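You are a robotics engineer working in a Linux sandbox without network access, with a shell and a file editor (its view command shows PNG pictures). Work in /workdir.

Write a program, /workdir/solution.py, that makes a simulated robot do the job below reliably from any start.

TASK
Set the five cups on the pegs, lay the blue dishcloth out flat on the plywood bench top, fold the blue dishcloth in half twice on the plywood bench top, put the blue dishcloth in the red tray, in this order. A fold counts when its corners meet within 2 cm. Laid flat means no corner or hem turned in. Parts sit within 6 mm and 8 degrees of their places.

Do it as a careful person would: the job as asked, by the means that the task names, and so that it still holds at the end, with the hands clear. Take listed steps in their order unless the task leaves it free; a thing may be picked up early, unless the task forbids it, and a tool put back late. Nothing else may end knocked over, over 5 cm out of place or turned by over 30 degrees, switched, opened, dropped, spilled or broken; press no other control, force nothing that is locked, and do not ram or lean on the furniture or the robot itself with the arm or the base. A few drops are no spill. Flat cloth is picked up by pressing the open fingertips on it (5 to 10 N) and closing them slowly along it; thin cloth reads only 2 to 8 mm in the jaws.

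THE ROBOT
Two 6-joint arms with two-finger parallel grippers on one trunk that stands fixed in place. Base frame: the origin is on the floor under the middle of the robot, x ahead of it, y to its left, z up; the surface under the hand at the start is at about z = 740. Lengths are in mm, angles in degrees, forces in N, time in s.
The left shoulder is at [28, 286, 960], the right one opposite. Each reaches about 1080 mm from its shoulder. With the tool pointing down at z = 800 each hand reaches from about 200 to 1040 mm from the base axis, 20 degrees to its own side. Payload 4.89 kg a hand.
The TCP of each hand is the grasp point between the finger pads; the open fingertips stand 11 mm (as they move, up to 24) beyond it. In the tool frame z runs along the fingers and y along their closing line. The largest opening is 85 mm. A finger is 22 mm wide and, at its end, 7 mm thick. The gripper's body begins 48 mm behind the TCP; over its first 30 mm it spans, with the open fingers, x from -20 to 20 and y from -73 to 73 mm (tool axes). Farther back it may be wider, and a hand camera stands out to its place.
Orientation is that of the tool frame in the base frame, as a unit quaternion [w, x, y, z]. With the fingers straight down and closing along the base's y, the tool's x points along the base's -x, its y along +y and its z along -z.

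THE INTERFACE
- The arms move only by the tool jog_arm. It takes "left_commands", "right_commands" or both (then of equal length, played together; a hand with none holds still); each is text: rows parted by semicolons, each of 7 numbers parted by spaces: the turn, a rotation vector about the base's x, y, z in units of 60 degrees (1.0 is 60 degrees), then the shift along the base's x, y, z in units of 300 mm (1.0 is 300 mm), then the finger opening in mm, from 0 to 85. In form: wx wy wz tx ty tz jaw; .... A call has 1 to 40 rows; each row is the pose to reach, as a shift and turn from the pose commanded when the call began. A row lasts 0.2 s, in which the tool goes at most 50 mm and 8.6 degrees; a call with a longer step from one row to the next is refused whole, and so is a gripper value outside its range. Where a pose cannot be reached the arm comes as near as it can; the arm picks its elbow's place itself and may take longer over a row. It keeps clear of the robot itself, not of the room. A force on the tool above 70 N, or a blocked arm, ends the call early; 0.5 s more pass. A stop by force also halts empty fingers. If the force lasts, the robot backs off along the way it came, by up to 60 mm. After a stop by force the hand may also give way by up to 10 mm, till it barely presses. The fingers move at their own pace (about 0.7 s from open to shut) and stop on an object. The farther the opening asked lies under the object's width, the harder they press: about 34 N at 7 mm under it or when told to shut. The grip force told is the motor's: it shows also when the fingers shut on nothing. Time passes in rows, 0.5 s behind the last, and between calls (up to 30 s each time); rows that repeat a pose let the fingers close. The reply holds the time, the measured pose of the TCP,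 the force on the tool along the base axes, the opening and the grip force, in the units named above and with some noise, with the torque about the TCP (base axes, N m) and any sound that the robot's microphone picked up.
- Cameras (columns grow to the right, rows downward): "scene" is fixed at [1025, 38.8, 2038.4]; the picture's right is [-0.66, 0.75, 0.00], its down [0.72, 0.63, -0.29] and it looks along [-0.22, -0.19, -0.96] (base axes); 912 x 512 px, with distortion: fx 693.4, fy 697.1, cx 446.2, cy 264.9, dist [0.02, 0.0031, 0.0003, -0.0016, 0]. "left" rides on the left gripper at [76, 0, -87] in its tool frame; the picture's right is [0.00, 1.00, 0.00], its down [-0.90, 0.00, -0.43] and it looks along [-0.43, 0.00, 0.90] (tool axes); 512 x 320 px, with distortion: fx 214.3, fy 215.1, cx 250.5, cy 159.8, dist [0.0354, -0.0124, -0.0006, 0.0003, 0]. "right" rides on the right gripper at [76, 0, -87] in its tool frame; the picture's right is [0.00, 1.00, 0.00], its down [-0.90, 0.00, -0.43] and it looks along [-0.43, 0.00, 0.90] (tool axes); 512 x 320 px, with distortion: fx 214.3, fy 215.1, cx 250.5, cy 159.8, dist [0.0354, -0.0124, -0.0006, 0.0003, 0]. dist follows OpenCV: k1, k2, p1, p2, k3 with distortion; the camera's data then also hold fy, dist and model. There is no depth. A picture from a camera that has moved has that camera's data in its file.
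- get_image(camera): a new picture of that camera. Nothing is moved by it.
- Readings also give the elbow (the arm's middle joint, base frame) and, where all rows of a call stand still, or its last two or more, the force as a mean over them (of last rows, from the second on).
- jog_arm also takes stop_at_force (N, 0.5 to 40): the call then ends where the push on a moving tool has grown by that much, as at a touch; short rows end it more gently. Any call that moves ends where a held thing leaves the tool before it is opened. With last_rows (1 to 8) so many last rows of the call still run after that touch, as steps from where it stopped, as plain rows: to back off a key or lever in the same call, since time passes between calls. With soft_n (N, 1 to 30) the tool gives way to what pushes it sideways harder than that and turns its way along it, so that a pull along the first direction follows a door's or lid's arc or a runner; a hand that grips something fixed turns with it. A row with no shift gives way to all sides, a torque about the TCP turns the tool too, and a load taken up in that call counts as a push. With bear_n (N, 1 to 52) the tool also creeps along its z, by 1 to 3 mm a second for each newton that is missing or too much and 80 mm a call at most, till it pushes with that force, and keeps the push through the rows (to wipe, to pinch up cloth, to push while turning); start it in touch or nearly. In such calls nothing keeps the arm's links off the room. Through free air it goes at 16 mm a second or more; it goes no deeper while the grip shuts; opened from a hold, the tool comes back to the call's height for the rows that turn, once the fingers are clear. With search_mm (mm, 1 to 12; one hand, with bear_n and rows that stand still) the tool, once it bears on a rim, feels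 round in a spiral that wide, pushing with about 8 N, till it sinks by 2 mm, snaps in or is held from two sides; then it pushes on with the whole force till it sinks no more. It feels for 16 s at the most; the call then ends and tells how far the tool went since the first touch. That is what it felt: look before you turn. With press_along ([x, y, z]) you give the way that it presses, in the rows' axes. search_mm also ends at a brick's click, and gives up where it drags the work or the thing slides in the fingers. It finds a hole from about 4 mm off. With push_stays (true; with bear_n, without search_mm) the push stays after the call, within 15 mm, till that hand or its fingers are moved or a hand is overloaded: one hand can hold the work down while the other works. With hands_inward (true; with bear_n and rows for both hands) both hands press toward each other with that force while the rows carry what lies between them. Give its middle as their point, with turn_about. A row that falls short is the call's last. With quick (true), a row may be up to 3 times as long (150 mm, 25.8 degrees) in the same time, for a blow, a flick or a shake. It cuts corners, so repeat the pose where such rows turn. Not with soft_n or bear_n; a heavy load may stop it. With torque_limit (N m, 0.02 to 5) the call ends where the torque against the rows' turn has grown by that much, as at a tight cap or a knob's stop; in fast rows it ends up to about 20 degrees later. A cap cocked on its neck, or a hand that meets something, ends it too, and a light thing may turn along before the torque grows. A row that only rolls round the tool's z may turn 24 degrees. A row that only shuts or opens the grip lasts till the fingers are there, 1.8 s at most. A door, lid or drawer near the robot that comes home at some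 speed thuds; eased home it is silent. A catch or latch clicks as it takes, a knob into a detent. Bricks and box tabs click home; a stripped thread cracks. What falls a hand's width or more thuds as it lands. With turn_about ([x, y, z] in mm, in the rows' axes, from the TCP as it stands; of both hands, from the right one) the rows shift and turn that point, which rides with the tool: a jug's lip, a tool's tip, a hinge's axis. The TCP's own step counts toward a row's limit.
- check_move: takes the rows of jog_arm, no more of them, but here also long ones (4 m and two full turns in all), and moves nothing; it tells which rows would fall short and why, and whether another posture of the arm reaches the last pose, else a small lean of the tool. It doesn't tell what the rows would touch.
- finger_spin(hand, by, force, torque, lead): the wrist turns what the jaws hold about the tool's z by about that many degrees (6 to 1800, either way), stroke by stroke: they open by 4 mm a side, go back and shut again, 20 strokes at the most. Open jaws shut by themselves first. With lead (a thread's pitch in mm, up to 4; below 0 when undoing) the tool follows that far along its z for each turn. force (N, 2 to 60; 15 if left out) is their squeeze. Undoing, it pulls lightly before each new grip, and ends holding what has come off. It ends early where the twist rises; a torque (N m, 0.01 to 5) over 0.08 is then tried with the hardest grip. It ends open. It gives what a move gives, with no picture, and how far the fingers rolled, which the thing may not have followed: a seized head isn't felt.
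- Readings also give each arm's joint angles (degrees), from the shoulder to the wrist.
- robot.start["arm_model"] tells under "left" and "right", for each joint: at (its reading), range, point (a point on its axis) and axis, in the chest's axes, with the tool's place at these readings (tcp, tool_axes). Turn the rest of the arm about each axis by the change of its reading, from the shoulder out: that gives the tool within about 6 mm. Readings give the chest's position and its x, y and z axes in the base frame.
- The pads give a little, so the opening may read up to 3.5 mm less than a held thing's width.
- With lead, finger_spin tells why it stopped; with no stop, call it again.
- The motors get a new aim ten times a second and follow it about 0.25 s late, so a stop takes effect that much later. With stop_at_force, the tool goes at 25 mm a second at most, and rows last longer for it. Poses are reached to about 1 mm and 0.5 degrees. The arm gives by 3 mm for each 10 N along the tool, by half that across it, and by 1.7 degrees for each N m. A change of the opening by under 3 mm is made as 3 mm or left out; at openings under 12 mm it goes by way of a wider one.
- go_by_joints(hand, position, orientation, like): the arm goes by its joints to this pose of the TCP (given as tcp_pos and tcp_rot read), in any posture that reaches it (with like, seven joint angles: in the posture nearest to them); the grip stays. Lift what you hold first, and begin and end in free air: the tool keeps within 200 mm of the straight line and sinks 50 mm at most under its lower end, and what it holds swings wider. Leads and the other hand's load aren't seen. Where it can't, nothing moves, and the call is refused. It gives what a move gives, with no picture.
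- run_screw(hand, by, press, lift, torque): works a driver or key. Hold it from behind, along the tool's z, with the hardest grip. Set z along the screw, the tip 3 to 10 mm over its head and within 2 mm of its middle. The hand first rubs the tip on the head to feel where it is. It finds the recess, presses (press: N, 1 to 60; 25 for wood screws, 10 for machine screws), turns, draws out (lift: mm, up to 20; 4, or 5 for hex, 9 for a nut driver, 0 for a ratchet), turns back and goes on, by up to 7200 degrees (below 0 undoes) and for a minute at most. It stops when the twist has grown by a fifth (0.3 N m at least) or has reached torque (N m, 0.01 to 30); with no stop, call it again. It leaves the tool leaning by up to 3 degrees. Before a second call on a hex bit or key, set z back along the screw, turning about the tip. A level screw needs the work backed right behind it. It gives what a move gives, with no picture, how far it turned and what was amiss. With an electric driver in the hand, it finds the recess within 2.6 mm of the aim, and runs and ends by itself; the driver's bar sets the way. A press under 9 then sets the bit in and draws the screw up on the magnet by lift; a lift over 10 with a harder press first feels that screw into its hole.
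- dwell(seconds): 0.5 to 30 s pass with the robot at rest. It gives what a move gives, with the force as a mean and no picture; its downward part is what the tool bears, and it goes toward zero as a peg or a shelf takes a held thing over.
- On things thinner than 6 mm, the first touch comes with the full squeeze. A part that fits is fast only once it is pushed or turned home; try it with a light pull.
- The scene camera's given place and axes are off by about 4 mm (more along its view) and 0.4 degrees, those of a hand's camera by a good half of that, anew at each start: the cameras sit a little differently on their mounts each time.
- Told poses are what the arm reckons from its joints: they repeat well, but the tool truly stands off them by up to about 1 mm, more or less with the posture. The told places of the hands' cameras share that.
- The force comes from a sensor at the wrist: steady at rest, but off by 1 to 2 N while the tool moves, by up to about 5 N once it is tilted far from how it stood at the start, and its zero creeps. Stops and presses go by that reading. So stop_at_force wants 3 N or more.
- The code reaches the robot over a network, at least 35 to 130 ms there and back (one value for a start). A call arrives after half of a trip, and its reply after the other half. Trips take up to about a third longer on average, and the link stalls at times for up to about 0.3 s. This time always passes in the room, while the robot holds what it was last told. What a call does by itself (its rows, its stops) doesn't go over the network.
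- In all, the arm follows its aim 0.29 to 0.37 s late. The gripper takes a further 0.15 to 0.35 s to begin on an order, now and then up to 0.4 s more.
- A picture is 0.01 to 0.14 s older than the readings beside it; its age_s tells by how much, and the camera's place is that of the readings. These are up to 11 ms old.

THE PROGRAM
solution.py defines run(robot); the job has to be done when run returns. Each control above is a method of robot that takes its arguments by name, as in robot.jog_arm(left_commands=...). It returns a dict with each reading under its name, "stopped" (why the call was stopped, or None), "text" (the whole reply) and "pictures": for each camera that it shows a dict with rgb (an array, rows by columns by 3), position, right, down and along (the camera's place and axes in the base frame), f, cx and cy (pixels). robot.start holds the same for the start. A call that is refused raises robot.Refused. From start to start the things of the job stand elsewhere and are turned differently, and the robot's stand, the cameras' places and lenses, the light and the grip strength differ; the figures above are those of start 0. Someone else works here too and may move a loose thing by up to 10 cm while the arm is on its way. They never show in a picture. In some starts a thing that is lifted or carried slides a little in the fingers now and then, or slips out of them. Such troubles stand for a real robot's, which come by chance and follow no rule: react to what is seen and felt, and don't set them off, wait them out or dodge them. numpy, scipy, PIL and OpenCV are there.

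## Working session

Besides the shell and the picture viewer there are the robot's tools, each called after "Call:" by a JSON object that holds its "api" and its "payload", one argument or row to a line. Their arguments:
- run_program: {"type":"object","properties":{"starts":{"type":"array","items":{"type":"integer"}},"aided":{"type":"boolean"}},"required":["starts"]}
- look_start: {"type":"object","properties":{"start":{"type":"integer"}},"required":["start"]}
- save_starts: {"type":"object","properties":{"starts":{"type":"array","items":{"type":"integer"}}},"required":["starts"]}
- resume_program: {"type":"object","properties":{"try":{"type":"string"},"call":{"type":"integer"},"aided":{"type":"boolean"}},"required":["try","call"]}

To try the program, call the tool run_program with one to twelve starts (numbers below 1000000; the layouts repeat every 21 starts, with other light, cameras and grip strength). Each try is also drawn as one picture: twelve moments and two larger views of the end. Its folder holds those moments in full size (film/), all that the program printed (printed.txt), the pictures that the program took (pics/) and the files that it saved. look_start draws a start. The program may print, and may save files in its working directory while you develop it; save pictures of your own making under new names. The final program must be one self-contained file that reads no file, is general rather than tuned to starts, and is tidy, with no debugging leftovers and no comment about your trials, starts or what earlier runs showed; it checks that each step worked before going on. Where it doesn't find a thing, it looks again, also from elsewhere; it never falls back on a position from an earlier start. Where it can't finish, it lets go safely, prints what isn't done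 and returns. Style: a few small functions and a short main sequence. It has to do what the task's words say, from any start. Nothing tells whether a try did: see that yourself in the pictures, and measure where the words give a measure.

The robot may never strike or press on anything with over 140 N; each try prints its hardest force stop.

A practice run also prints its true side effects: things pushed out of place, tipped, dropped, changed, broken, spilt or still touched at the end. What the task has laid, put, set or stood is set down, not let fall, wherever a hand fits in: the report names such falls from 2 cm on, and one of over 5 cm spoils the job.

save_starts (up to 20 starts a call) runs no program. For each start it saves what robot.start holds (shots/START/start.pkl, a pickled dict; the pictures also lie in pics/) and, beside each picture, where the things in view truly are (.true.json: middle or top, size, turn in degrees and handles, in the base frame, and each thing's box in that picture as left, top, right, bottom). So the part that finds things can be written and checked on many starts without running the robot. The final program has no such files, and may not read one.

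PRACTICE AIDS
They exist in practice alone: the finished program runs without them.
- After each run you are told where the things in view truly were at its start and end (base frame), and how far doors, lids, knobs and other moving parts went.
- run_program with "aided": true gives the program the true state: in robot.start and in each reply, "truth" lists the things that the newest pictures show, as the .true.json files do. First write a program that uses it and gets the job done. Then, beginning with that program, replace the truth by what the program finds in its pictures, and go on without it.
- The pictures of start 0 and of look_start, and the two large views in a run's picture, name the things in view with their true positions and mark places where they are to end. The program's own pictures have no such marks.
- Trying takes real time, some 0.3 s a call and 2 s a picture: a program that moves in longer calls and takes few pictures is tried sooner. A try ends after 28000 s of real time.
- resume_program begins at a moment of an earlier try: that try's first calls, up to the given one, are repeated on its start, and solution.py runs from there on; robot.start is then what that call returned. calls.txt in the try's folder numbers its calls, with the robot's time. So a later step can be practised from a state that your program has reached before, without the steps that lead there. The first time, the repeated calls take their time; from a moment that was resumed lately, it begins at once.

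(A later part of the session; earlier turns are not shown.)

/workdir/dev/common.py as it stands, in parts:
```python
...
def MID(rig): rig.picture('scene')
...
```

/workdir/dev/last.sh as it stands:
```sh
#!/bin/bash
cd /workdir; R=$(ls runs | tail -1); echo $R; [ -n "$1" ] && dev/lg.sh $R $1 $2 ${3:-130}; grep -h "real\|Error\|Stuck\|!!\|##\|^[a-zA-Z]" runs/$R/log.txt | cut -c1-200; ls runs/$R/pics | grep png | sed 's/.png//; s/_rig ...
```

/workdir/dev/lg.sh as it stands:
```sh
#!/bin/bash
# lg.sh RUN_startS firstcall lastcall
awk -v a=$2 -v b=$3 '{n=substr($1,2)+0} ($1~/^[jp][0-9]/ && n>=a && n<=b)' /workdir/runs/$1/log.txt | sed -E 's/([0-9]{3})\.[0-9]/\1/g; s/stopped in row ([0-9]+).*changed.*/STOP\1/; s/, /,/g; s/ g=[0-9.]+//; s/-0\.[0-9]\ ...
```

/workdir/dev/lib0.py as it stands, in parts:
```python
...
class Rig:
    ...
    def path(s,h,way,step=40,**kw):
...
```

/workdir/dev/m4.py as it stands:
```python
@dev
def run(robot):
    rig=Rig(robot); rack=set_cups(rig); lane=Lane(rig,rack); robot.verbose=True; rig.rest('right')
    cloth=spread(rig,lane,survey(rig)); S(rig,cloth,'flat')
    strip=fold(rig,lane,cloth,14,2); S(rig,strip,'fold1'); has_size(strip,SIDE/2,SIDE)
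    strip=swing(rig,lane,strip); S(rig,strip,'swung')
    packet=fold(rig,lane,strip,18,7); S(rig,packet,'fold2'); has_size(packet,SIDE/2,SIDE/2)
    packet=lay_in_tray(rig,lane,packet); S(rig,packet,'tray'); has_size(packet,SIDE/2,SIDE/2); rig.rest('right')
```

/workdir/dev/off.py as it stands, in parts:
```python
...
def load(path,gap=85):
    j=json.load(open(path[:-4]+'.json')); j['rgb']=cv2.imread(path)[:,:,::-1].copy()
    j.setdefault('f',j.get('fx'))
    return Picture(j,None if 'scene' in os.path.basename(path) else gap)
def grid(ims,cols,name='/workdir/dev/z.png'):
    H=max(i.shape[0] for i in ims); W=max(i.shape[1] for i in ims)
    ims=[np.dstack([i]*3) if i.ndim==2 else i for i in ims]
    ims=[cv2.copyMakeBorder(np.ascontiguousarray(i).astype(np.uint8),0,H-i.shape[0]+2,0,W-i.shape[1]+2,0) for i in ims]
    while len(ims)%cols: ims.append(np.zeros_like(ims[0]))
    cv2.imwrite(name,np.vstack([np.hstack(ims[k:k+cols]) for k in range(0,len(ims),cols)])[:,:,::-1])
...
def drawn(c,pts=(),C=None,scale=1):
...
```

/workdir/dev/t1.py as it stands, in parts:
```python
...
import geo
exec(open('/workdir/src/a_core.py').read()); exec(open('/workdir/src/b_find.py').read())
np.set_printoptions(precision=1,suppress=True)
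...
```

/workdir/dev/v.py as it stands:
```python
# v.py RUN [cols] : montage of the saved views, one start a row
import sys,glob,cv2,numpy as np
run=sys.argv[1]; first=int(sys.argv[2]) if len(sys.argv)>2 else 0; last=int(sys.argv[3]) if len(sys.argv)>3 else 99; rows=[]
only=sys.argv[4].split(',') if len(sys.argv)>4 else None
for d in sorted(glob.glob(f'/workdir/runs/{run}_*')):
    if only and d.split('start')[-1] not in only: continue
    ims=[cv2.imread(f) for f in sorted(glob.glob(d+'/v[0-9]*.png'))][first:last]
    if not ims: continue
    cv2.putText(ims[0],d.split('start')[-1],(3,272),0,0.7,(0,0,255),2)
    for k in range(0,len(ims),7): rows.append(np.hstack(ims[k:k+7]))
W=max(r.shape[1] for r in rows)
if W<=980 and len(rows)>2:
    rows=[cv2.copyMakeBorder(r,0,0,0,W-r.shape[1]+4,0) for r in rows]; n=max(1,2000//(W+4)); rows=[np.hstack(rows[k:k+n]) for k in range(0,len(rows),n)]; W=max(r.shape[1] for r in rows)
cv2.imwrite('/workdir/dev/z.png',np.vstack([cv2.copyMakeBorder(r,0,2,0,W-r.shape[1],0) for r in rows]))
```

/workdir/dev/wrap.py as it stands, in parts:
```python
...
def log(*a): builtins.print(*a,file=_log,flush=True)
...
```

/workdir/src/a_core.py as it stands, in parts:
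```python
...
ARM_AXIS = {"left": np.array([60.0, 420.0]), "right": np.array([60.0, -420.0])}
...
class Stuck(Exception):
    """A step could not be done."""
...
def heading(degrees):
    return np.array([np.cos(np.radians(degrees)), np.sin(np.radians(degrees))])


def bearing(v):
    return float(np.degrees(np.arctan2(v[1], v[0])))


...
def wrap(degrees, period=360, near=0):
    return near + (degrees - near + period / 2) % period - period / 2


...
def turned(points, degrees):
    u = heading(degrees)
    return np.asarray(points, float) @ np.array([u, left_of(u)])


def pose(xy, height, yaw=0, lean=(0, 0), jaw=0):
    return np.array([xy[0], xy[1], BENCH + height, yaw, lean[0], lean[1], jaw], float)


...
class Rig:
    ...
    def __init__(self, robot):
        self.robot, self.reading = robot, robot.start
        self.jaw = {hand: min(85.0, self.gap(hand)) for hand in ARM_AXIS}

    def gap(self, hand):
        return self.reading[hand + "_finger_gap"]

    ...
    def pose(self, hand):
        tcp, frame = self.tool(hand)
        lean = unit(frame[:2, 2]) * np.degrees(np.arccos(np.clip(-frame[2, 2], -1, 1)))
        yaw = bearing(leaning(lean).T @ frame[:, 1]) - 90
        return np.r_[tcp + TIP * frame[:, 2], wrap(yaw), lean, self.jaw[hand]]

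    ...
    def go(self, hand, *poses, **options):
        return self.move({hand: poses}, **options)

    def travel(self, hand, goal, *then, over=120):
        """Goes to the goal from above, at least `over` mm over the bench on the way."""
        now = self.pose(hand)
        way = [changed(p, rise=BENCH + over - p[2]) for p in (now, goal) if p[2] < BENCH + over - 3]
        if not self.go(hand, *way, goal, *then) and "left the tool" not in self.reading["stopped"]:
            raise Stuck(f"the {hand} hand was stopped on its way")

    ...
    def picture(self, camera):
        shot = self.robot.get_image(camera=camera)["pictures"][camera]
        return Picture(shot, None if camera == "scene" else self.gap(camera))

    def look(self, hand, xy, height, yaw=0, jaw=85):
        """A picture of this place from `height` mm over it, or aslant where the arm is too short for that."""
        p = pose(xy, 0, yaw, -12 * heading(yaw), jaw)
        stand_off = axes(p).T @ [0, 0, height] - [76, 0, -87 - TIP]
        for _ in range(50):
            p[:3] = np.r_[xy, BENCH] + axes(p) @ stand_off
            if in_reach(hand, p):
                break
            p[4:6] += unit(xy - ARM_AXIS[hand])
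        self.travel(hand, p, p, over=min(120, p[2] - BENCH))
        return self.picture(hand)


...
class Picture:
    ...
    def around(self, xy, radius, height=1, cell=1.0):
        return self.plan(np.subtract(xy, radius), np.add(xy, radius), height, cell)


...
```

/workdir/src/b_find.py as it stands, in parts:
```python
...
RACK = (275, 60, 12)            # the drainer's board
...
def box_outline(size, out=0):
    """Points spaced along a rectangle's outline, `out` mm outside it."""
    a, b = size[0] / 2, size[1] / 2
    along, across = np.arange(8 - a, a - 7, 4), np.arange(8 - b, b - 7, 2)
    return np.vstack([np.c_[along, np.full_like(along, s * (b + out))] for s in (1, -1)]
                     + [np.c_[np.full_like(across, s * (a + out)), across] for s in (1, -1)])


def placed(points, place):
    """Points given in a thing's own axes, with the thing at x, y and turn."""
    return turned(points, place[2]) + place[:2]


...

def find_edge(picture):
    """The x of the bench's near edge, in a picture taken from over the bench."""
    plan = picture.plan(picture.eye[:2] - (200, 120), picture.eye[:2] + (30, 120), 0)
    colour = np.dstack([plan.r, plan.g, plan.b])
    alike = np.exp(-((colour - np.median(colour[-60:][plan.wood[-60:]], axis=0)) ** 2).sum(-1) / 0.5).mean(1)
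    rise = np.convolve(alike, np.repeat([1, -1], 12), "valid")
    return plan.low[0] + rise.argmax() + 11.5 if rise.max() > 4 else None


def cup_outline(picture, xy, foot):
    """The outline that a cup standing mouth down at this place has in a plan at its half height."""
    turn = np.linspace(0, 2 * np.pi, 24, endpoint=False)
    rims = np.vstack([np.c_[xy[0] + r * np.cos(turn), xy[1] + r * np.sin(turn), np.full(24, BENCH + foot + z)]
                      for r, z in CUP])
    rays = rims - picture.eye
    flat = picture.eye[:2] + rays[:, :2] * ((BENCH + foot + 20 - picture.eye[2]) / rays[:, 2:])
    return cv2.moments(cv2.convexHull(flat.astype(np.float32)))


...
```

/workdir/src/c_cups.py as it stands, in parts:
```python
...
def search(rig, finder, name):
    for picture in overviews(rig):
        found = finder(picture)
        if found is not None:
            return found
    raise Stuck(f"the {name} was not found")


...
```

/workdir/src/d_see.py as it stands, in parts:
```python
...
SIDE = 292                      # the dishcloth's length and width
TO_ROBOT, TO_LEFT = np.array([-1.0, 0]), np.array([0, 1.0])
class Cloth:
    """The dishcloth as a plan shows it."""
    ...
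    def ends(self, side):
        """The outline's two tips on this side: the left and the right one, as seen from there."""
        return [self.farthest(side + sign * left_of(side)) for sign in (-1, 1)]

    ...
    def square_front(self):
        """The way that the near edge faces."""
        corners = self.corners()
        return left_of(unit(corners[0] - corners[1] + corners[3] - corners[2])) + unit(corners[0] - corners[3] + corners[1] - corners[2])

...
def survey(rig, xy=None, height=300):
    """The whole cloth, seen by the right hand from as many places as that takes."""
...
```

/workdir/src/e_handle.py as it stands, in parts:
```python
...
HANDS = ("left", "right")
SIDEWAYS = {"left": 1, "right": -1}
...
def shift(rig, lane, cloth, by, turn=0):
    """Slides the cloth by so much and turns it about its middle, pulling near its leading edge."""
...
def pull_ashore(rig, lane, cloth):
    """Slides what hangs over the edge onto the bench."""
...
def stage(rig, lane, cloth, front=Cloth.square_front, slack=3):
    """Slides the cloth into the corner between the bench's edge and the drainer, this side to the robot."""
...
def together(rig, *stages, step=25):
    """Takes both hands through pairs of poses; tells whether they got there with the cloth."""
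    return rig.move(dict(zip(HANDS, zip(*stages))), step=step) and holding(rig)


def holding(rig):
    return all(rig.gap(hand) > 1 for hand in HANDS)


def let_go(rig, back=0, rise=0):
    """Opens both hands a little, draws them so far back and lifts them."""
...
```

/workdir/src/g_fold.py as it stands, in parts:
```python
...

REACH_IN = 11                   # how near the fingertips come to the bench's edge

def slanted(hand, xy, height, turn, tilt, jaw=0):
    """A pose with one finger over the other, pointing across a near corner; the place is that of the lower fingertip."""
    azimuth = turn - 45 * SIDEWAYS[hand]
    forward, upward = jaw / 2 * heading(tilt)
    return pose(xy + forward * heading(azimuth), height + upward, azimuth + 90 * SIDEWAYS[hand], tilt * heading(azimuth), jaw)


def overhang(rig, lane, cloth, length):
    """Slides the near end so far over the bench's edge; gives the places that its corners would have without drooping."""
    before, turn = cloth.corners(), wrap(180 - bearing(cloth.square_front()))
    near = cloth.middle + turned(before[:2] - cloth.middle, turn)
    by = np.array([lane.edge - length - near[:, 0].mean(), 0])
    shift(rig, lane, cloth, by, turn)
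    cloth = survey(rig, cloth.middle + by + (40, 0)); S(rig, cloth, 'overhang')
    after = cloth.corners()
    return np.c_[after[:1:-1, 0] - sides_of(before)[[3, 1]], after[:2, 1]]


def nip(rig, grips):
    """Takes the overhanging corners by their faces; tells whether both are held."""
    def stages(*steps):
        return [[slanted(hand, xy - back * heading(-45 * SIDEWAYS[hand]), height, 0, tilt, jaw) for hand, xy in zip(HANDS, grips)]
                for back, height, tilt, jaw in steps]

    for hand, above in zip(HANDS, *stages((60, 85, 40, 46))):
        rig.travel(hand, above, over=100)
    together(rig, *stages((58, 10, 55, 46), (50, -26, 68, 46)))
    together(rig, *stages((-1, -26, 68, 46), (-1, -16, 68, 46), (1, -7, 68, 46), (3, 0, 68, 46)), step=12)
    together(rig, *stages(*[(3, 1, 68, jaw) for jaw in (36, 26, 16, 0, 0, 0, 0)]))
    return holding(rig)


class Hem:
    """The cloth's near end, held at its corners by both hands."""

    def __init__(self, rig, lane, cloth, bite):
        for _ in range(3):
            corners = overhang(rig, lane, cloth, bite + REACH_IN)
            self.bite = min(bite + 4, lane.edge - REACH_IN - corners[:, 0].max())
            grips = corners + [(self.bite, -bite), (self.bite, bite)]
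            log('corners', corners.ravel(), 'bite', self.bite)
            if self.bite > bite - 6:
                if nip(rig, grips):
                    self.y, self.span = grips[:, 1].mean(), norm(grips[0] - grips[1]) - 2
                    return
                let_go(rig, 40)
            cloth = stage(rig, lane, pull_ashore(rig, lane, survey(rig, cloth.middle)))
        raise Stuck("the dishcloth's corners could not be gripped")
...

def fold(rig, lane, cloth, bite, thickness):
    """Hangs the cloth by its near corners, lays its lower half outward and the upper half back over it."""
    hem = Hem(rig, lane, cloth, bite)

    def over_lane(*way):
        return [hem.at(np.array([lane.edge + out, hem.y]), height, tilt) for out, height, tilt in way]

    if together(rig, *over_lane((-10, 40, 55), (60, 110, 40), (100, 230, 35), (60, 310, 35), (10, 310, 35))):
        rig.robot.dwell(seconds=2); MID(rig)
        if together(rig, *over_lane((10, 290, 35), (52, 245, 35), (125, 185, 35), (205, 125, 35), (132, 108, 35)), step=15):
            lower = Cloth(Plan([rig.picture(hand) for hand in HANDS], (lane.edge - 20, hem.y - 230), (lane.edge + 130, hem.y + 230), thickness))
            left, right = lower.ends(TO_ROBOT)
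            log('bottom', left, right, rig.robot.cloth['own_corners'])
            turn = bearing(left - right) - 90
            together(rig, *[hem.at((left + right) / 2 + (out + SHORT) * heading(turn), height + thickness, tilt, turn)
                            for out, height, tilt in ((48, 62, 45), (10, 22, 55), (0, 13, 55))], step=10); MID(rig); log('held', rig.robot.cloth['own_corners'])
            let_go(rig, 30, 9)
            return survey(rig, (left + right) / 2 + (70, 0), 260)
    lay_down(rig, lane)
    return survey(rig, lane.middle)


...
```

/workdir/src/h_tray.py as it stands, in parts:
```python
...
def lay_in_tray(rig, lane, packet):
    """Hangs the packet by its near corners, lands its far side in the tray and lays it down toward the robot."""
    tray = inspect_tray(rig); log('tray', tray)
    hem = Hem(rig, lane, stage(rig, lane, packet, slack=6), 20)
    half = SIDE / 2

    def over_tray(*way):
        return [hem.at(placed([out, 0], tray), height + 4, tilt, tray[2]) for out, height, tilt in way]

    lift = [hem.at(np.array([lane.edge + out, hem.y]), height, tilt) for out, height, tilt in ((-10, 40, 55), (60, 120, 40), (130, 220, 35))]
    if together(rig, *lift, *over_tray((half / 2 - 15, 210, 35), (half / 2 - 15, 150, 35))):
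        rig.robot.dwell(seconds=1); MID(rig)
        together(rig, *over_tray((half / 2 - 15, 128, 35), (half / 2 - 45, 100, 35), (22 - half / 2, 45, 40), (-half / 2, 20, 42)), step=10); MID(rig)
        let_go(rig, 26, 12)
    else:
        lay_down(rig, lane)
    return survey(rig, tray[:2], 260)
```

```bash
cd /workdir && python3 - <<'E'
s=open('src/a_core.py').read()
s=s.replace('''        self.jaw = {hand: min(85.0, self.gap(hand)) for hand in ARM_AXIS}
''','''        self.jaw = {hand: min(85.0, self.gap(hand)) for hand in ARM_AXIS}
        self.squint = dict.fromkeys(ARM_AXIS, 0.0)      # by how much each hand's camera sees things too near
''')
s=s.replace('''        return self.picture(hand)
''','''        picture = self.picture(hand)
        picture.eye[:2] += self.squint[hand] * heading(yaw)
        return picture
''')
open('src/a_core.py','w').write(s)

s=open('src/b_find.py').read()
a=s.index('def find_edge'); b=s.index('def cup_outline')
s=s[:a]+'''def find_edge(picture):
    """The x of the bench's near edge, in a picture taken from over the bench."""
    plan = picture.plan(picture.eye[:2] - (200, 120), picture.eye[:2] + (30, 120), 0)
    if plan.wood[-60:].mean() < 0.2:
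        return None
    colour = np.dstack([plan.r, plan.g, plan.b])
    alike = np.exp(-((colour - np.median(colour[-60:][plan.wood[-60:]], axis=0)) ** 2).sum(-1) / 0.5).mean(1)
    rise = np.convolve(alike, np.repeat([1, -1], 12), "valid")
    return plan.low[0] + rise.argmax() + 11.5 if rise.max() > 3 else None


'''+s[b:]
open('src/b_find.py','w').write(s)

s=open('src/g_fold.py').read()
a=s.index('def overhang'); b=s.index('def fold(')
s=s[:a]+'''def overhang(rig, lane, cloth, length):
    """Slides the near end so far over the bench's edge; gives its corners, each seen from straight above."""
    turn = wrap(180 - bearing(cloth.square_front()))
    near = cloth.middle + turned(cloth.corners()[:2] - cloth.middle, turn)
    by = np.array([lane.edge - length - near[:, 0].mean(), 0])
    shift(rig, lane, cloth, by, turn)
    views = [Cloth(rig.look("right", corner + (8, 0), 170).around(corner, 90)) for corner in near + by]
    return np.array([view.ends(TO_ROBOT)[k] if view.found else (lane.edge, 0) for k, view in enumerate(views)])


def nip(rig, grips):
    """Takes the overhanging corners by their faces; tells whether both are held."""
    def stages(*steps):
        return [[slanted(hand, xy - back * heading(-45 * SIDEWAYS[hand]), height, 0, tilt, jaw) for hand, xy in zip(HANDS, grips)]
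                for back, height, tilt, jaw in steps]

    for hand, above in zip(HANDS, *stages((60, 85, 40, 46))):
        rig.travel(hand, above, over=100)
    together(rig, *stages((58, 10, 55, 46), (45, -22, 68, 46)))
    together(rig, *stages((-3, -22, 68, 46), (-3, -12, 68, 46), (-2, -5, 68, 46), (-1, 0, 68, 46)), step=12)
    together(rig, *stages(*[(0, 1, 68, jaw) for jaw in (36, 26, 16, 0, 0, 0, 0)]))
    return holding(rig)


class Hem:
    """The cloth's near end, held at its corners by both hands."""

    def __init__(self, rig, lane, cloth, length):
        for _ in range(3):
            corners = overhang(rig, lane, cloth, length)
            grips = np.c_[[lane.edge - REACH_IN] * 2, corners[:, 1] + np.array([-1, 1]) * (length - 4)]
            self.y, self.offsets = corners[:, 1].mean(), np.c_[grips[:, 0] - corners[:, 0], grips[:, 1] - corners[:, 1].mean()]
            log('corners', corners.ravel(), 'bite', self.offsets[:, 0], rig.robot.cloth['own_corners'])
            if self.offsets[:, 0].min() > length - REACH_IN - 7:
                if nip(rig, grips):
                    MID(rig); log('nipped', rig.gap('left'), rig.gap('right'), rig.robot.cloth['own_corners'])
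                    return
                let_go(rig, 40)
            cloth = stage(rig, lane, pull_ashore(rig, lane, survey(rig, cloth.middle)))
        raise Stuck("the dishcloth's corners could not be gripped")

    def at(self, middle, height, tilt, turn=0):
        """The poses that hold the hem's middle at this place."""
        return [slanted(hand, middle + turned(offset - (0, SIDEWAYS[hand]), turn), height, turn, tilt)
                for hand, offset in zip(HANDS, self.offsets)]


'''+s[b:]
s=s.replace("REACH_IN = 11 ","REACH_IN = 9  ")
open('src/g_fold.py','w').write(s)
s=open('src/h_tray.py').read().replace("slack=6), 20)","slack=6), 25)"); open('src/h_tray.py','w').write(s)
for f in ('dev/m4.py','dev/x4.py'):
    s=open(f).read().replace('cloth,14,2','cloth,18,2').replace('strip,18,7','strip,21,7'); open(f,'w').write(s)
E
cat > src/i_lane.py <<'E'


# ---------------------------------------------------------------- room for the cloth

def feel_edge(rig, x, y):
    """The x of the bench's near edge: seen from over this place, then felt with the fingers' side."""
    looks = (rig.look("right", np.array([x - back, y - aside]), 200) for back, aside in ((0, 0), (40, 90), (-50, -70)))
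    seen = next((edge for edge in map(find_edge, looks) if edge is not None), None)
    if seen is None:
        raise Stuck("the bench's edge was not found")
    rig.travel("right", pose((seen - 45, y), 40), pose((seen - 45, y), -10), pose((seen - 24, y), -10))
    rig.go("right", pose((seen + 2, y), -10), step=1.5, stop_at_force=3)
    felt = rig.pose("right")[0] + 11
    rig.go("right", pose((seen - 30, y), -10), pose((seen - 30, y), 120))
    log('edge', seen, felt)
    if abs(felt - seen) < 9:
        rig.squint["right"] += felt - seen
        return felt
    return seen


class Lane:
    """The free stretch of bench to the right of the drainer and the tray, where the cloth is worked on."""

    def __init__(self, rig, rack):
        tray = search(rig, find_tray, "tray")
        self.left = min(placed(box_outline(RACK), rack)[:, 1].min(), tray[1] - 112) - 24
        self.edge = feel_edge(rig, rack[0] - 80, self.left - 110)
        self.middle = np.array([self.edge + 130, self.left - SIDE / 2])
E
dev/mk.sh common.py x4.py
```

```text
(no output)
```

Call:
{"api": "resume_program", "payload": {
  "try": "034_start0",
  "call": 199,
  "aided": true
}}

```text
start 0: the program ran to its end; ended at 621 s after 96 calls; force stops 0; side effects: none; picture: runs/041_start0/film.png
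truly, at the start (base frame, mm): cup drainer middle [729.0, -135.0, 761.0], turned -89.0 degrees; green dosing cup middle [644.0, 54.0, 760.0], turned 39.0 degrees; green dosing cup middle [629.0, -21.0, 760.0], turned 103.0 degrees; green dosing cup middle [772.0, -428.0, 760.0], turned -113.0 degrees; green dosing cup middle [648.0, -202.0, 760.0], turned -86.0 degrees; green dosing cup middle [651.0, -364.0, 760.0], turned 156.0 degrees; blue dishcloth middle [942.0, -350.0, 757.0], its own corners [[910.0, -305.0, 741.0], [880.0, -431.0, 754.0], [956.0, -463.0, 741.0], [1032.0, -296.0, 741.0]], 32% lying open; plywood bench top top [888.0, -336.0, 740.0], turned -90.0 degrees; cloth tray top [896.0, -95.0, 744.0], turned -90.0 degrees; white squeeze bottle middle [748.0, 90.0, 778.0], turned -82.0 degrees; purple tip cap middle [663.0, 187.0, 748.0], turned -180.0 degrees; pink nozzle middle [728.0, 177.0, 757.0], turned -180.0 degrees; black tip cap middle [663.0, 242.0, 748.0], turned -180.0 degrees; white nozzle middle [728.0, 239.0, 757.0], turned 180.0 degrees; purple squeeze bottle middle [838.0, 90.0, 778.0], turned -101.0 degrees; white tip cap middle [663.0, 297.0, 748.0], turned -180.0 degrees
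truly, at the end (base frame, mm): cup drainer middle [728.0, -135.0, 761.0], turned -89.0 degrees; green dosing cup middle [724.0, -24.0, 772.0], turned 101.0 degrees; green dosing cup middle [725.0, -79.0, 772.0], turned -165.0 degrees; green dosing cup middle [728.0, -244.0, 772.0], turned -13.0 degrees; green dosing cup middle [726.0, -134.0, 772.0], turned 5.0 degrees; green dosing cup middle [727.0, -190.0, 772.0], turned -107.0 degrees; blue dishcloth middle [746.0, -447.0, 742.0], its own corners [[603.0, -592.0, 744.0], [889.0, -592.0, 741.0], [896.0, -300.0, 747.0], [603.0, -303.0, 743.0]], 97% lying open; plywood bench top top [888.0, -336.0, 740.0], turned -90.0 degrees; cloth tray top [896.0, -95.0, 744.0], turned -90.0 degrees; black tip cap middle [663.0, 242.0, 748.0], turned -180.0 degrees; purple tip cap middle [663.0, 187.0, 748.0], turned -180.0 degrees; white tip cap middle [663.0, 297.0, 748.0], turned -180.0 degrees; pink tip cap middle [663.0, 352.0, 748.0], turned -180.0 degrees; white nozzle middle [728.0, 239.0, 757.0], turned 180.0 degrees; red tray middle [896.0, -95.0, 752.0], turned -90.0 degrees; pink nozzle middle [728.0, 177.0, 757.0], turned -180.0 degrees
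: f(spy)
         ~^^^^^
  File "solution.py", line 962, in run
    strip=fold(rig,lane,cloth,18,2); S(rig,strip,'fold1'); has_size(strip,SIDE/2,SIDE)
  File "solution.py", line 815, in fold
    hem = Hem(rig, lane, cloth, bite)
  File "solution.py", line 805, in __init__
    raise Stuck("the dishcloth's corners could not be gripped")
<run_path>.Stuck: the dishcloth's corners could not be gripped
```

```bash
cd /workdir && dev/last.sh | sed 's/\.0//g; s/, /,/g'; python3 dev/v.py 041
```

```text
041_start0
edge 575 578.7520000479999
## flat 14 open 0.97 top 12 sides [296 286 286 290] short [2 0 0 2] area 11 span 410 [[620,-591,4],[908,-587,1],[911,-301,8],[616,-299,1]]
corners [ 561.3 -289.1  562.2 -590.6] bite [8.5 7.5] [[559,-591,740],[849,-588,741],[853,-302,748],[564,-299,729]]
corners [ 558.7 -293.8  567.8 -591.7] bite [11.  2.] [[564,-592,743],[854,-587,741],[856,-301,748],[564,-302,736]]
corners [ 558.  -292.8  565.6 -589.9] bite [11.8  4.2] [[563,-591,743],[853,-587,741],[856,-301,748],[564,-301,736]]
Traceback (most recent call last):
<run_path>.Stuck: the dishcloth's corners could not be gripped
real 133 robot 620.5
241r 242s 243s 245r 247r 253r 255r 262r 264r 275r 277r 279r 286r 288r 294r 296r 298r 300r 302r 309r 311r 317r 319r 330r 332r 334r 341r 343r 
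```

View /workdir/dev/z.png

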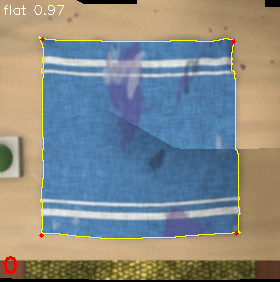

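```bash
cd /workdir && dev/lg.sh 041_start0 23 33 130; python3 - <<'E'
import sys; sys.path.insert(0,'/workdir/dev'); from off import *
ims=[]
for n,c in ((262,(562,-299)),(264,(562,-591)),(286,(562,-299)),(288,(562,-591))):
    p=load(f'/workdir/runs/041_start0/pics/{n}_right.png'); p.eye[0]+=3.7
    k=Cloth(p.around(np.array(c,float),60)); ims.append(drawn(k,k.ends(TO_ROBOT),[c],3.5))
grid(ims,4)
E
```

```text
j23 t=486 l [528,-262,859] gap=44.8 F=[0,2.4,0] 
j24 t=490 r [529,-617,858] gap=45.8 F=[-1.6,0,0] 
j25 t=492 l [528,-261,748] gap=44.8 F=[0,3.2,0] 
j25 t=492 r [528,-618,748] gap=45.8 F=[-3.3,0,0] 
j26 t=494 l [561,-294,769] gap=44.8 F=[0,2.8,0] 
j26 t=494 r [560,-585,770] gap=45.8 F=[-3.2,0,-1.5] 
j27 t=497 l [553,-287,749] gap=1.0 F=[0,3.2,1.1] 
j27 t=497 r [554,-591,750] gap=2.1 F=[-2.7,1.4,5.9] 
j28 t=500 l [553,-287,749] gap=22.4 F=[0,3.3,0] 
j28 t=500 r [554,-591,751] gap=21.7 F=[-3.1,0,0] 
j29 t=503 l [516,-251,820] gap=22.4 F=[1.2,3.0,0] 
j29 t=503 r [516,-629,818] gap=21.7 F=[-3.3,0,-1.4] 
j30 t=507 l [499,230,983] gap=22.4 F=[1.1,0,1.6] 
j31 t=512 r [776,-446,938] gap=85.0 F=[1.3,0,0] 
p32 right [[558,-590,742],[849,-588,741],[853,-302,748],[561,-303,736]] 0.94 752
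j33 t=514 r [660,-534,939] gap=85.0 F=[1.7,1.0,0] Traceback (most recent call last):
  File "<stdin>", line 5, in <module>
  File "src", line 518, in ends
  File "src", line 514, in farthest
AttributeError: 'Cloth' object has no attribute 'outline'
```

View /workdir/dev/z.png

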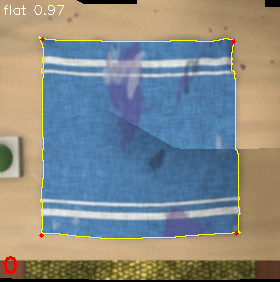

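```bash
cd /workdir; ls; ls src dev; wc -l src/*.py; cat src/a_core.py
```

```text
dev
pics
runs
shots
solution.py
src
start0
dev:
common.py
e1.py
e10.py
e11.py
e12.py
e13.py
e14.py
e15.py
e16.py
e17.py
e18.py
e19.py
e2.py
e20.py
e21.py
e22.py
e3.py
e4.py
e5.py
e6.py
e7.py
e8.py
e9.py
geo.py
kin.py
last.sh
lg.sh
lib0.py
m0.png
m1.png
m1.py
m2.png
m2.py
m3.png
m3.py
m4.py
mk.sh
mont.py
off.py
old_e_handle.py
old_g_fold.py
pp.py
r.sh
r2.sh
show.py
t1.py
v.py
wrap.py
x1.py
x2.py
x3.py
x4.py
x5.py
z.png
z.py
z1.png
z2.py
z_0.png
z_1.png

src:
a_core.py
b_find.py
c_cups.py
d_see.py
e_handle.py
f_spread.py
g_fold.py
h_tray.py
i_lane.py
  273 src/a_core.py
  100 src/b_find.py
  111 src/c_cups.py
   98 src/d_see.py
   94 src/e_handle.py
   75 src/f_spread.py
   98 src/g_fold.py
   28 src/h_tray.py
   29 src/i_lane.py
  906 total
"""Sets the cups on their pegs, then spreads the dishcloth, folds it twice and puts it in the tray.

Places are in the base frame, in mm and degrees. A hand's pose is a vector of seven numbers: the
place of its fingertips (3), its yaw, its lean (2: where the fingers point, in degrees) and its opening.
"""
import cv2
import numpy as np
from scipy import ndimage, optimize
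from scipy.spatial.transform import Rotation

BENCH = 740.0
TIP = 24.0                      # shut fingertips beyond the TCP
ARM_AXIS = {"left": np.array([60.0, 420.0]), "right": np.array([60.0, -420.0])}
REST = {"left": (500, 230, 960), "right": (480, -560, 960)}


class Stuck(Exception):
    """A step could not be done."""


# ---------------------------------------------------------------- geometry

def norm(v):
    return float(np.linalg.norm(v))


def unit(v):
    return np.asarray(v, float) / max(norm(v), 1e-9)


def heading(degrees):
    return np.array([np.cos(np.radians(degrees)), np.sin(np.radians(degrees))])


def bearing(v):
    return float(np.degrees(np.arctan2(v[1], v[0])))


def left_of(v):
    return np.array([-v[1], v[0]])


def wrap(degrees, period=360, near=0):
    return near + (degrees - near + period / 2) % period - period / 2


def yaw_closing(direction, near=0):
    """The yaw nearest to `near` at which the fingers close along this direction."""
    return wrap(bearing(direction) - 90, 180, near)


def turned(points, degrees):
    u = heading(degrees)
    return np.asarray(points, float) @ np.array([u, left_of(u)])


def pose(xy, height, yaw=0, lean=(0, 0), jaw=0):
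    return np.array([xy[0], xy[1], BENCH + height, yaw, lean[0], lean[1], jaw], float)


def changed(p, shift=(0, 0), rise=0, jaw=None):
    return np.r_[p[:2] + shift, p[2] + rise, p[3:6], p[6] if jaw is None else jaw]


def leaning(lean):
    return Rotation.from_rotvec([lean[1], -lean[0], 0], degrees=True).as_matrix()


def axes(p):
    return leaning(p[4:6]) @ Rotation.from_euler("z", p[3], degrees=True).as_matrix() @ np.diag([-1.0, 1, -1])


def in_reach(hand, p):
    z = axes(p)[:, 2]
    wrist = p[:3] - (242 + TIP) * z - np.r_[ARM_AXIS[hand], 960]
    aside = np.degrees(np.arcsin(min(1, 134 / norm(wrist[:2]))))
    ahead = heading(bearing(wrist) + (aside if hand == "left" else -aside))
    wrist -= 100 * unit(np.cross(z, np.r_[left_of(ahead), 0]))
    return np.hypot(wrist[:2] @ ahead, wrist[2]) < 803


def reaching(hand, p, toward=None):
    """The pose, leant outward just as far as the arm needs to get there."""
    outward = unit(p[:2] - ARM_AXIS[hand]) if toward is None else toward
    p = p.copy()
    while not in_reach(hand, p) and p[4:6] @ outward < 60:
        p[4:6] += outward
    return p


# ---------------------------------------------------------------- the robot

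class Rig:
    """The robot, moved by poses."""

    def __init__(self, robot):
        self.robot, self.reading = robot, robot.start
        self.jaw = {hand: min(85.0, self.gap(hand)) for hand in ARM_AXIS}
        self.squint = dict.fromkeys(ARM_AXIS, 0.0)      # by how much each hand's camera sees things too near

    def gap(self, hand):
        return self.reading[hand + "_finger_gap"]

    def tool(self, hand):
        w, x, y, z = self.reading[hand + "_tcp_rot"]
        return np.array(self.reading[hand + "_tcp_pos"]), Rotation.from_quat([x, y, z, w]).as_matrix()

    def pose(self, hand):
        tcp, frame = self.tool(hand)
        lean = unit(frame[:2, 2]) * np.degrees(np.arccos(np.clip(-frame[2, 2], -1, 1)))
        yaw = bearing(leaning(lean).T @ frame[:, 1]) - 90
        return np.r_[tcp + TIP * frame[:, 2], wrap(yaw), lean, self.jaw[hand]]

    def text(self, hand, rows):
        tcp, frame = self.tool(hand)
        lines = []
        for p in rows:
            turn = Rotation.from_matrix(axes(p) @ frame.T).as_rotvec(degrees=True)
            shift = p[:3] - TIP * axes(p)[:, 2] - tcp
            lines.append(" ".join(f"{v:.5f}" for v in (*turn / 60, *shift / 300, np.clip(p[6], 0, 85))))
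        return ";".join(lines)

    def play(self, rows, **options):
        """Plays one pose a row for each hand named; tells whether all were played."""
        for first in range(0, len(next(iter(rows.values()))), 40):
            part = {hand: poses[first:first + 40] for hand, poses in rows.items()}
            self.reading = self.robot.jog_arm(
                **{hand + "_commands": self.text(hand, poses) for hand, poses in part.items()}, **options)
            self.jaw.update({hand: poses[-1][6] for hand, poses in part.items()})
            if self.reading["stopped"]:
                return False
        return True

    def move(self, ways, step=40, **options):
        """Takes the hands together through their lists of poses, `step` mm a row."""
        now = {hand: self.pose(hand) for hand in ways}
        rows = {hand: [] for hand in ways}
        for stage in zip(*ways.values()):
            goal = {hand: reaching(hand, p) for hand, p in zip(ways, stage)}
            count = max(max(norm(d[:3]) / step, (abs(d[3]) + norm(d[4:6])) / 7.5, 1)
                        for d in (goal[hand] - now[hand] for hand in ways))
            for hand in ways:
                now[hand][6] = goal[hand][6]
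                rows[hand] += list(np.linspace(now[hand], goal[hand], int(np.ceil(count)) + 1)[1:])
            now = goal
        return self.play(rows, **options)

    def go(self, hand, *poses, **options):
        return self.move({hand: poses}, **options)

    def travel(self, hand, goal, *then, over=120):
        """Goes to the goal from above, at least `over` mm over the bench on the way."""
        now = self.pose(hand)
        way = [changed(p, rise=BENCH + over - p[2]) for p in (now, goal) if p[2] < BENCH + over - 3]
        if not self.go(hand, *way, goal, *then) and "left the tool" not in self.reading["stopped"]:
            raise Stuck(f"the {hand} hand was stopped on its way")

    def touch(self, hand, depth, force=3):
        """Lowers the hand by `depth` at most; tells whether it met something."""
        return not self.go(hand, changed(self.pose(hand), rise=-depth), step=4, stop_at_force=force)

    def grip(self, jaw, *hands):
        self.play({hand: [changed(self.pose(hand), jaw=jaw)] * 2 for hand in hands})

    def rest(self, *hands):
        for hand in hands:
            if norm(self.pose(hand)[:3] - REST[hand]) > 20:
                self.travel(hand, pose(REST[hand], REST[hand][2] - BENCH, jaw=self.jaw[hand]))

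    def picture(self, camera):
        shot = self.robot.get_image(camera=camera)["pictures"][camera]
        return Picture(shot, None if camera == "scene" else self.gap(camera))

    def look(self, hand, xy, height, yaw=0, jaw=85):
        """A picture of this place from `height` mm over it, or aslant where the arm is too short for that."""
        p = pose(xy, 0, yaw, -12 * heading(yaw), jaw)
        stand_off = axes(p).T @ [0, 0, height] - [76, 0, -87 - TIP]
        for _ in range(50):
            p[:3] = np.r_[xy, BENCH] + axes(p) @ stand_off
            if in_reach(hand, p):
                break
            p[4:6] += unit(xy - ARM_AXIS[hand])
        self.travel(hand, p, p, over=min(120, p[2] - BENCH))
        picture = self.picture(hand)
        picture.eye[:2] += self.squint[hand] * heading(yaw)
        return picture


# ---------------------------------------------------------------- pictures

class Picture:
    """A camera's picture, with what the fingers hide marked as unseen."""

    def __init__(self, shot, gap=None):
        self.shot, self.rgb = shot, np.ascontiguousarray(shot["rgb"])
        self.eye = np.array(shot["position"], float)
        self.frame = np.array([shot["right"], shot["down"], shot["along"]], float)
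        self.seen = np.ones(self.rgb.shape[:2], np.uint8)
        if gap is not None:
            row, column = np.indices(self.seen.shape)
            aside = np.abs(column - shot["cx"]) - gap * 0.85
            self.seen[(aside > -8) & (row > 172 + 0.55 * np.maximum(aside - 40, 0)) | (row > 290)] = 0
        self.seen[:2] = self.seen[:, :2] = self.seen[:, -2:] = 0

    def project(self, points):
        d = (np.asarray(points, float) - self.eye) @ self.frame.T
        depth = np.maximum(d[..., 2], 0.3 * np.hypot(d[..., 0], d[..., 1]))
        x, y = d[..., 0] / depth, d[..., 1] / depth
        k1, k2, p1, p2, k3 = self.shot["dist"]
        r = np.minimum(x * x + y * y, 2.5)
        gain = 1 + r * (k1 + r * (k2 + r * k3))
        return np.stack([self.shot["cx"] + self.shot["f"] * (x * gain + 2 * p1 * x * y + p2 * (r + 2 * x * x)),
                         self.shot["cy"] + self.shot["fy"] * (y * gain + p1 * (r + 2 * y * y) + 2 * p2 * x * y)], -1)

    def plan(self, low, high, height=1, cell=1.0):
        return Plan([self], low, high, height, cell)

    def around(self, xy, radius, height=1, cell=1.0):
        return self.plan(np.subtract(xy, radius), np.add(xy, radius), height, cell)


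class Plan:
    """Pictures redrawn as one top view of a level plane: rows run along x, columns along y."""

    def __init__(self, pictures, low, high, height=1, cell=1.0):
        self.low, self.cell = np.array(low, float), cell
        self.xy = np.stack(np.meshgrid(*[np.arange(a, b, cell) for a, b in zip(low, high)], indexing="ij"), -1)
        points = np.dstack([self.xy, np.full(self.xy.shape[:2], BENCH + height)])
        self.rgb, nearest = np.zeros(points.shape, np.uint8), np.full(points.shape[:2], np.inf)
        for picture in pictures:
            pixels = picture.project(points).astype(np.float32)
            away = np.linalg.norm(points - picture.eye, axis=-1)
            better = (cv2.remap(picture.seen, pixels, None, cv2.INTER_NEAREST) > 0) & (away < nearest)
            self.rgb[better], nearest[better] = cv2.remap(picture.rgb, pixels, None, cv2.INTER_CUBIC)[better], away[better]
        self.seen = np.isfinite(nearest)
        self.r, self.g, self.b = np.moveaxis(np.log(cv2.GaussianBlur(self.rgb.astype(np.float32), (0, 0), 0.8) + 6), 2, 0)
        self.wood = self.seen & (self.r - self.b > 0.2) & (self.r - self.b < 0.8) & (abs(self.r - self.g - 0.2) < 0.17)

    def at(self, layer, points):
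        index = np.moveaxis((np.asarray(points) - self.low) / self.cell, -1, 0)
        return ndimage.map_coordinates(np.asarray(layer, np.float32), index, order=1)

    def blobs(self, mask, least):
        """The connected parts of at least `least` square mm, the largest first."""
        labels, count = ndimage.label(mask)
        sizes = np.bincount(labels.ravel(), minlength=count + 1)[1:] * self.cell ** 2
        return [labels == k + 1 for k in np.argsort(-sizes) if sizes[k] >= least]

    def opened(self, mask, size):
        return cv2.morphologyEx(mask.astype(np.uint8), cv2.MORPH_OPEN, self.disc(size)) > 0

    def grown(self, mask, size):
        return cv2.dilate(mask.astype(np.uint8), self.disc(2 * size)) > 0

    def closed(self, mask, size):
        return cv2.morphologyEx(mask.astype(np.uint8), cv2.MORPH_CLOSE, self.disc(size)) > 0

    def disc(self, size):
        return cv2.getStructuringElement(cv2.MORPH_ELLIPSE, (int(size / self.cell) | 1,) * 2)

    def green(self):
        return self.seen & (self.g - self.r > 0.08) & (self.g - self.b > 0.16)

    def red(self):
        return self.seen & (self.r - self.g > 0.42) & (self.r - self.b > 0.42) & (self.g - self.b < 0.3)

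    def paleness(self):
        """0 on the wood, 1 on what is white."""
        tint = self.r - self.b
        wood = np.median(tint[self.wood]) if self.wood.any() else 0.45
        bright = self.g > (np.median(self.g[self.wood]) if self.wood.any() else 5) - 0.6
        return np.clip((wood - tint - 0.08) / 0.2, 0, 1) * (tint > -0.25) * bright * self.seen
```

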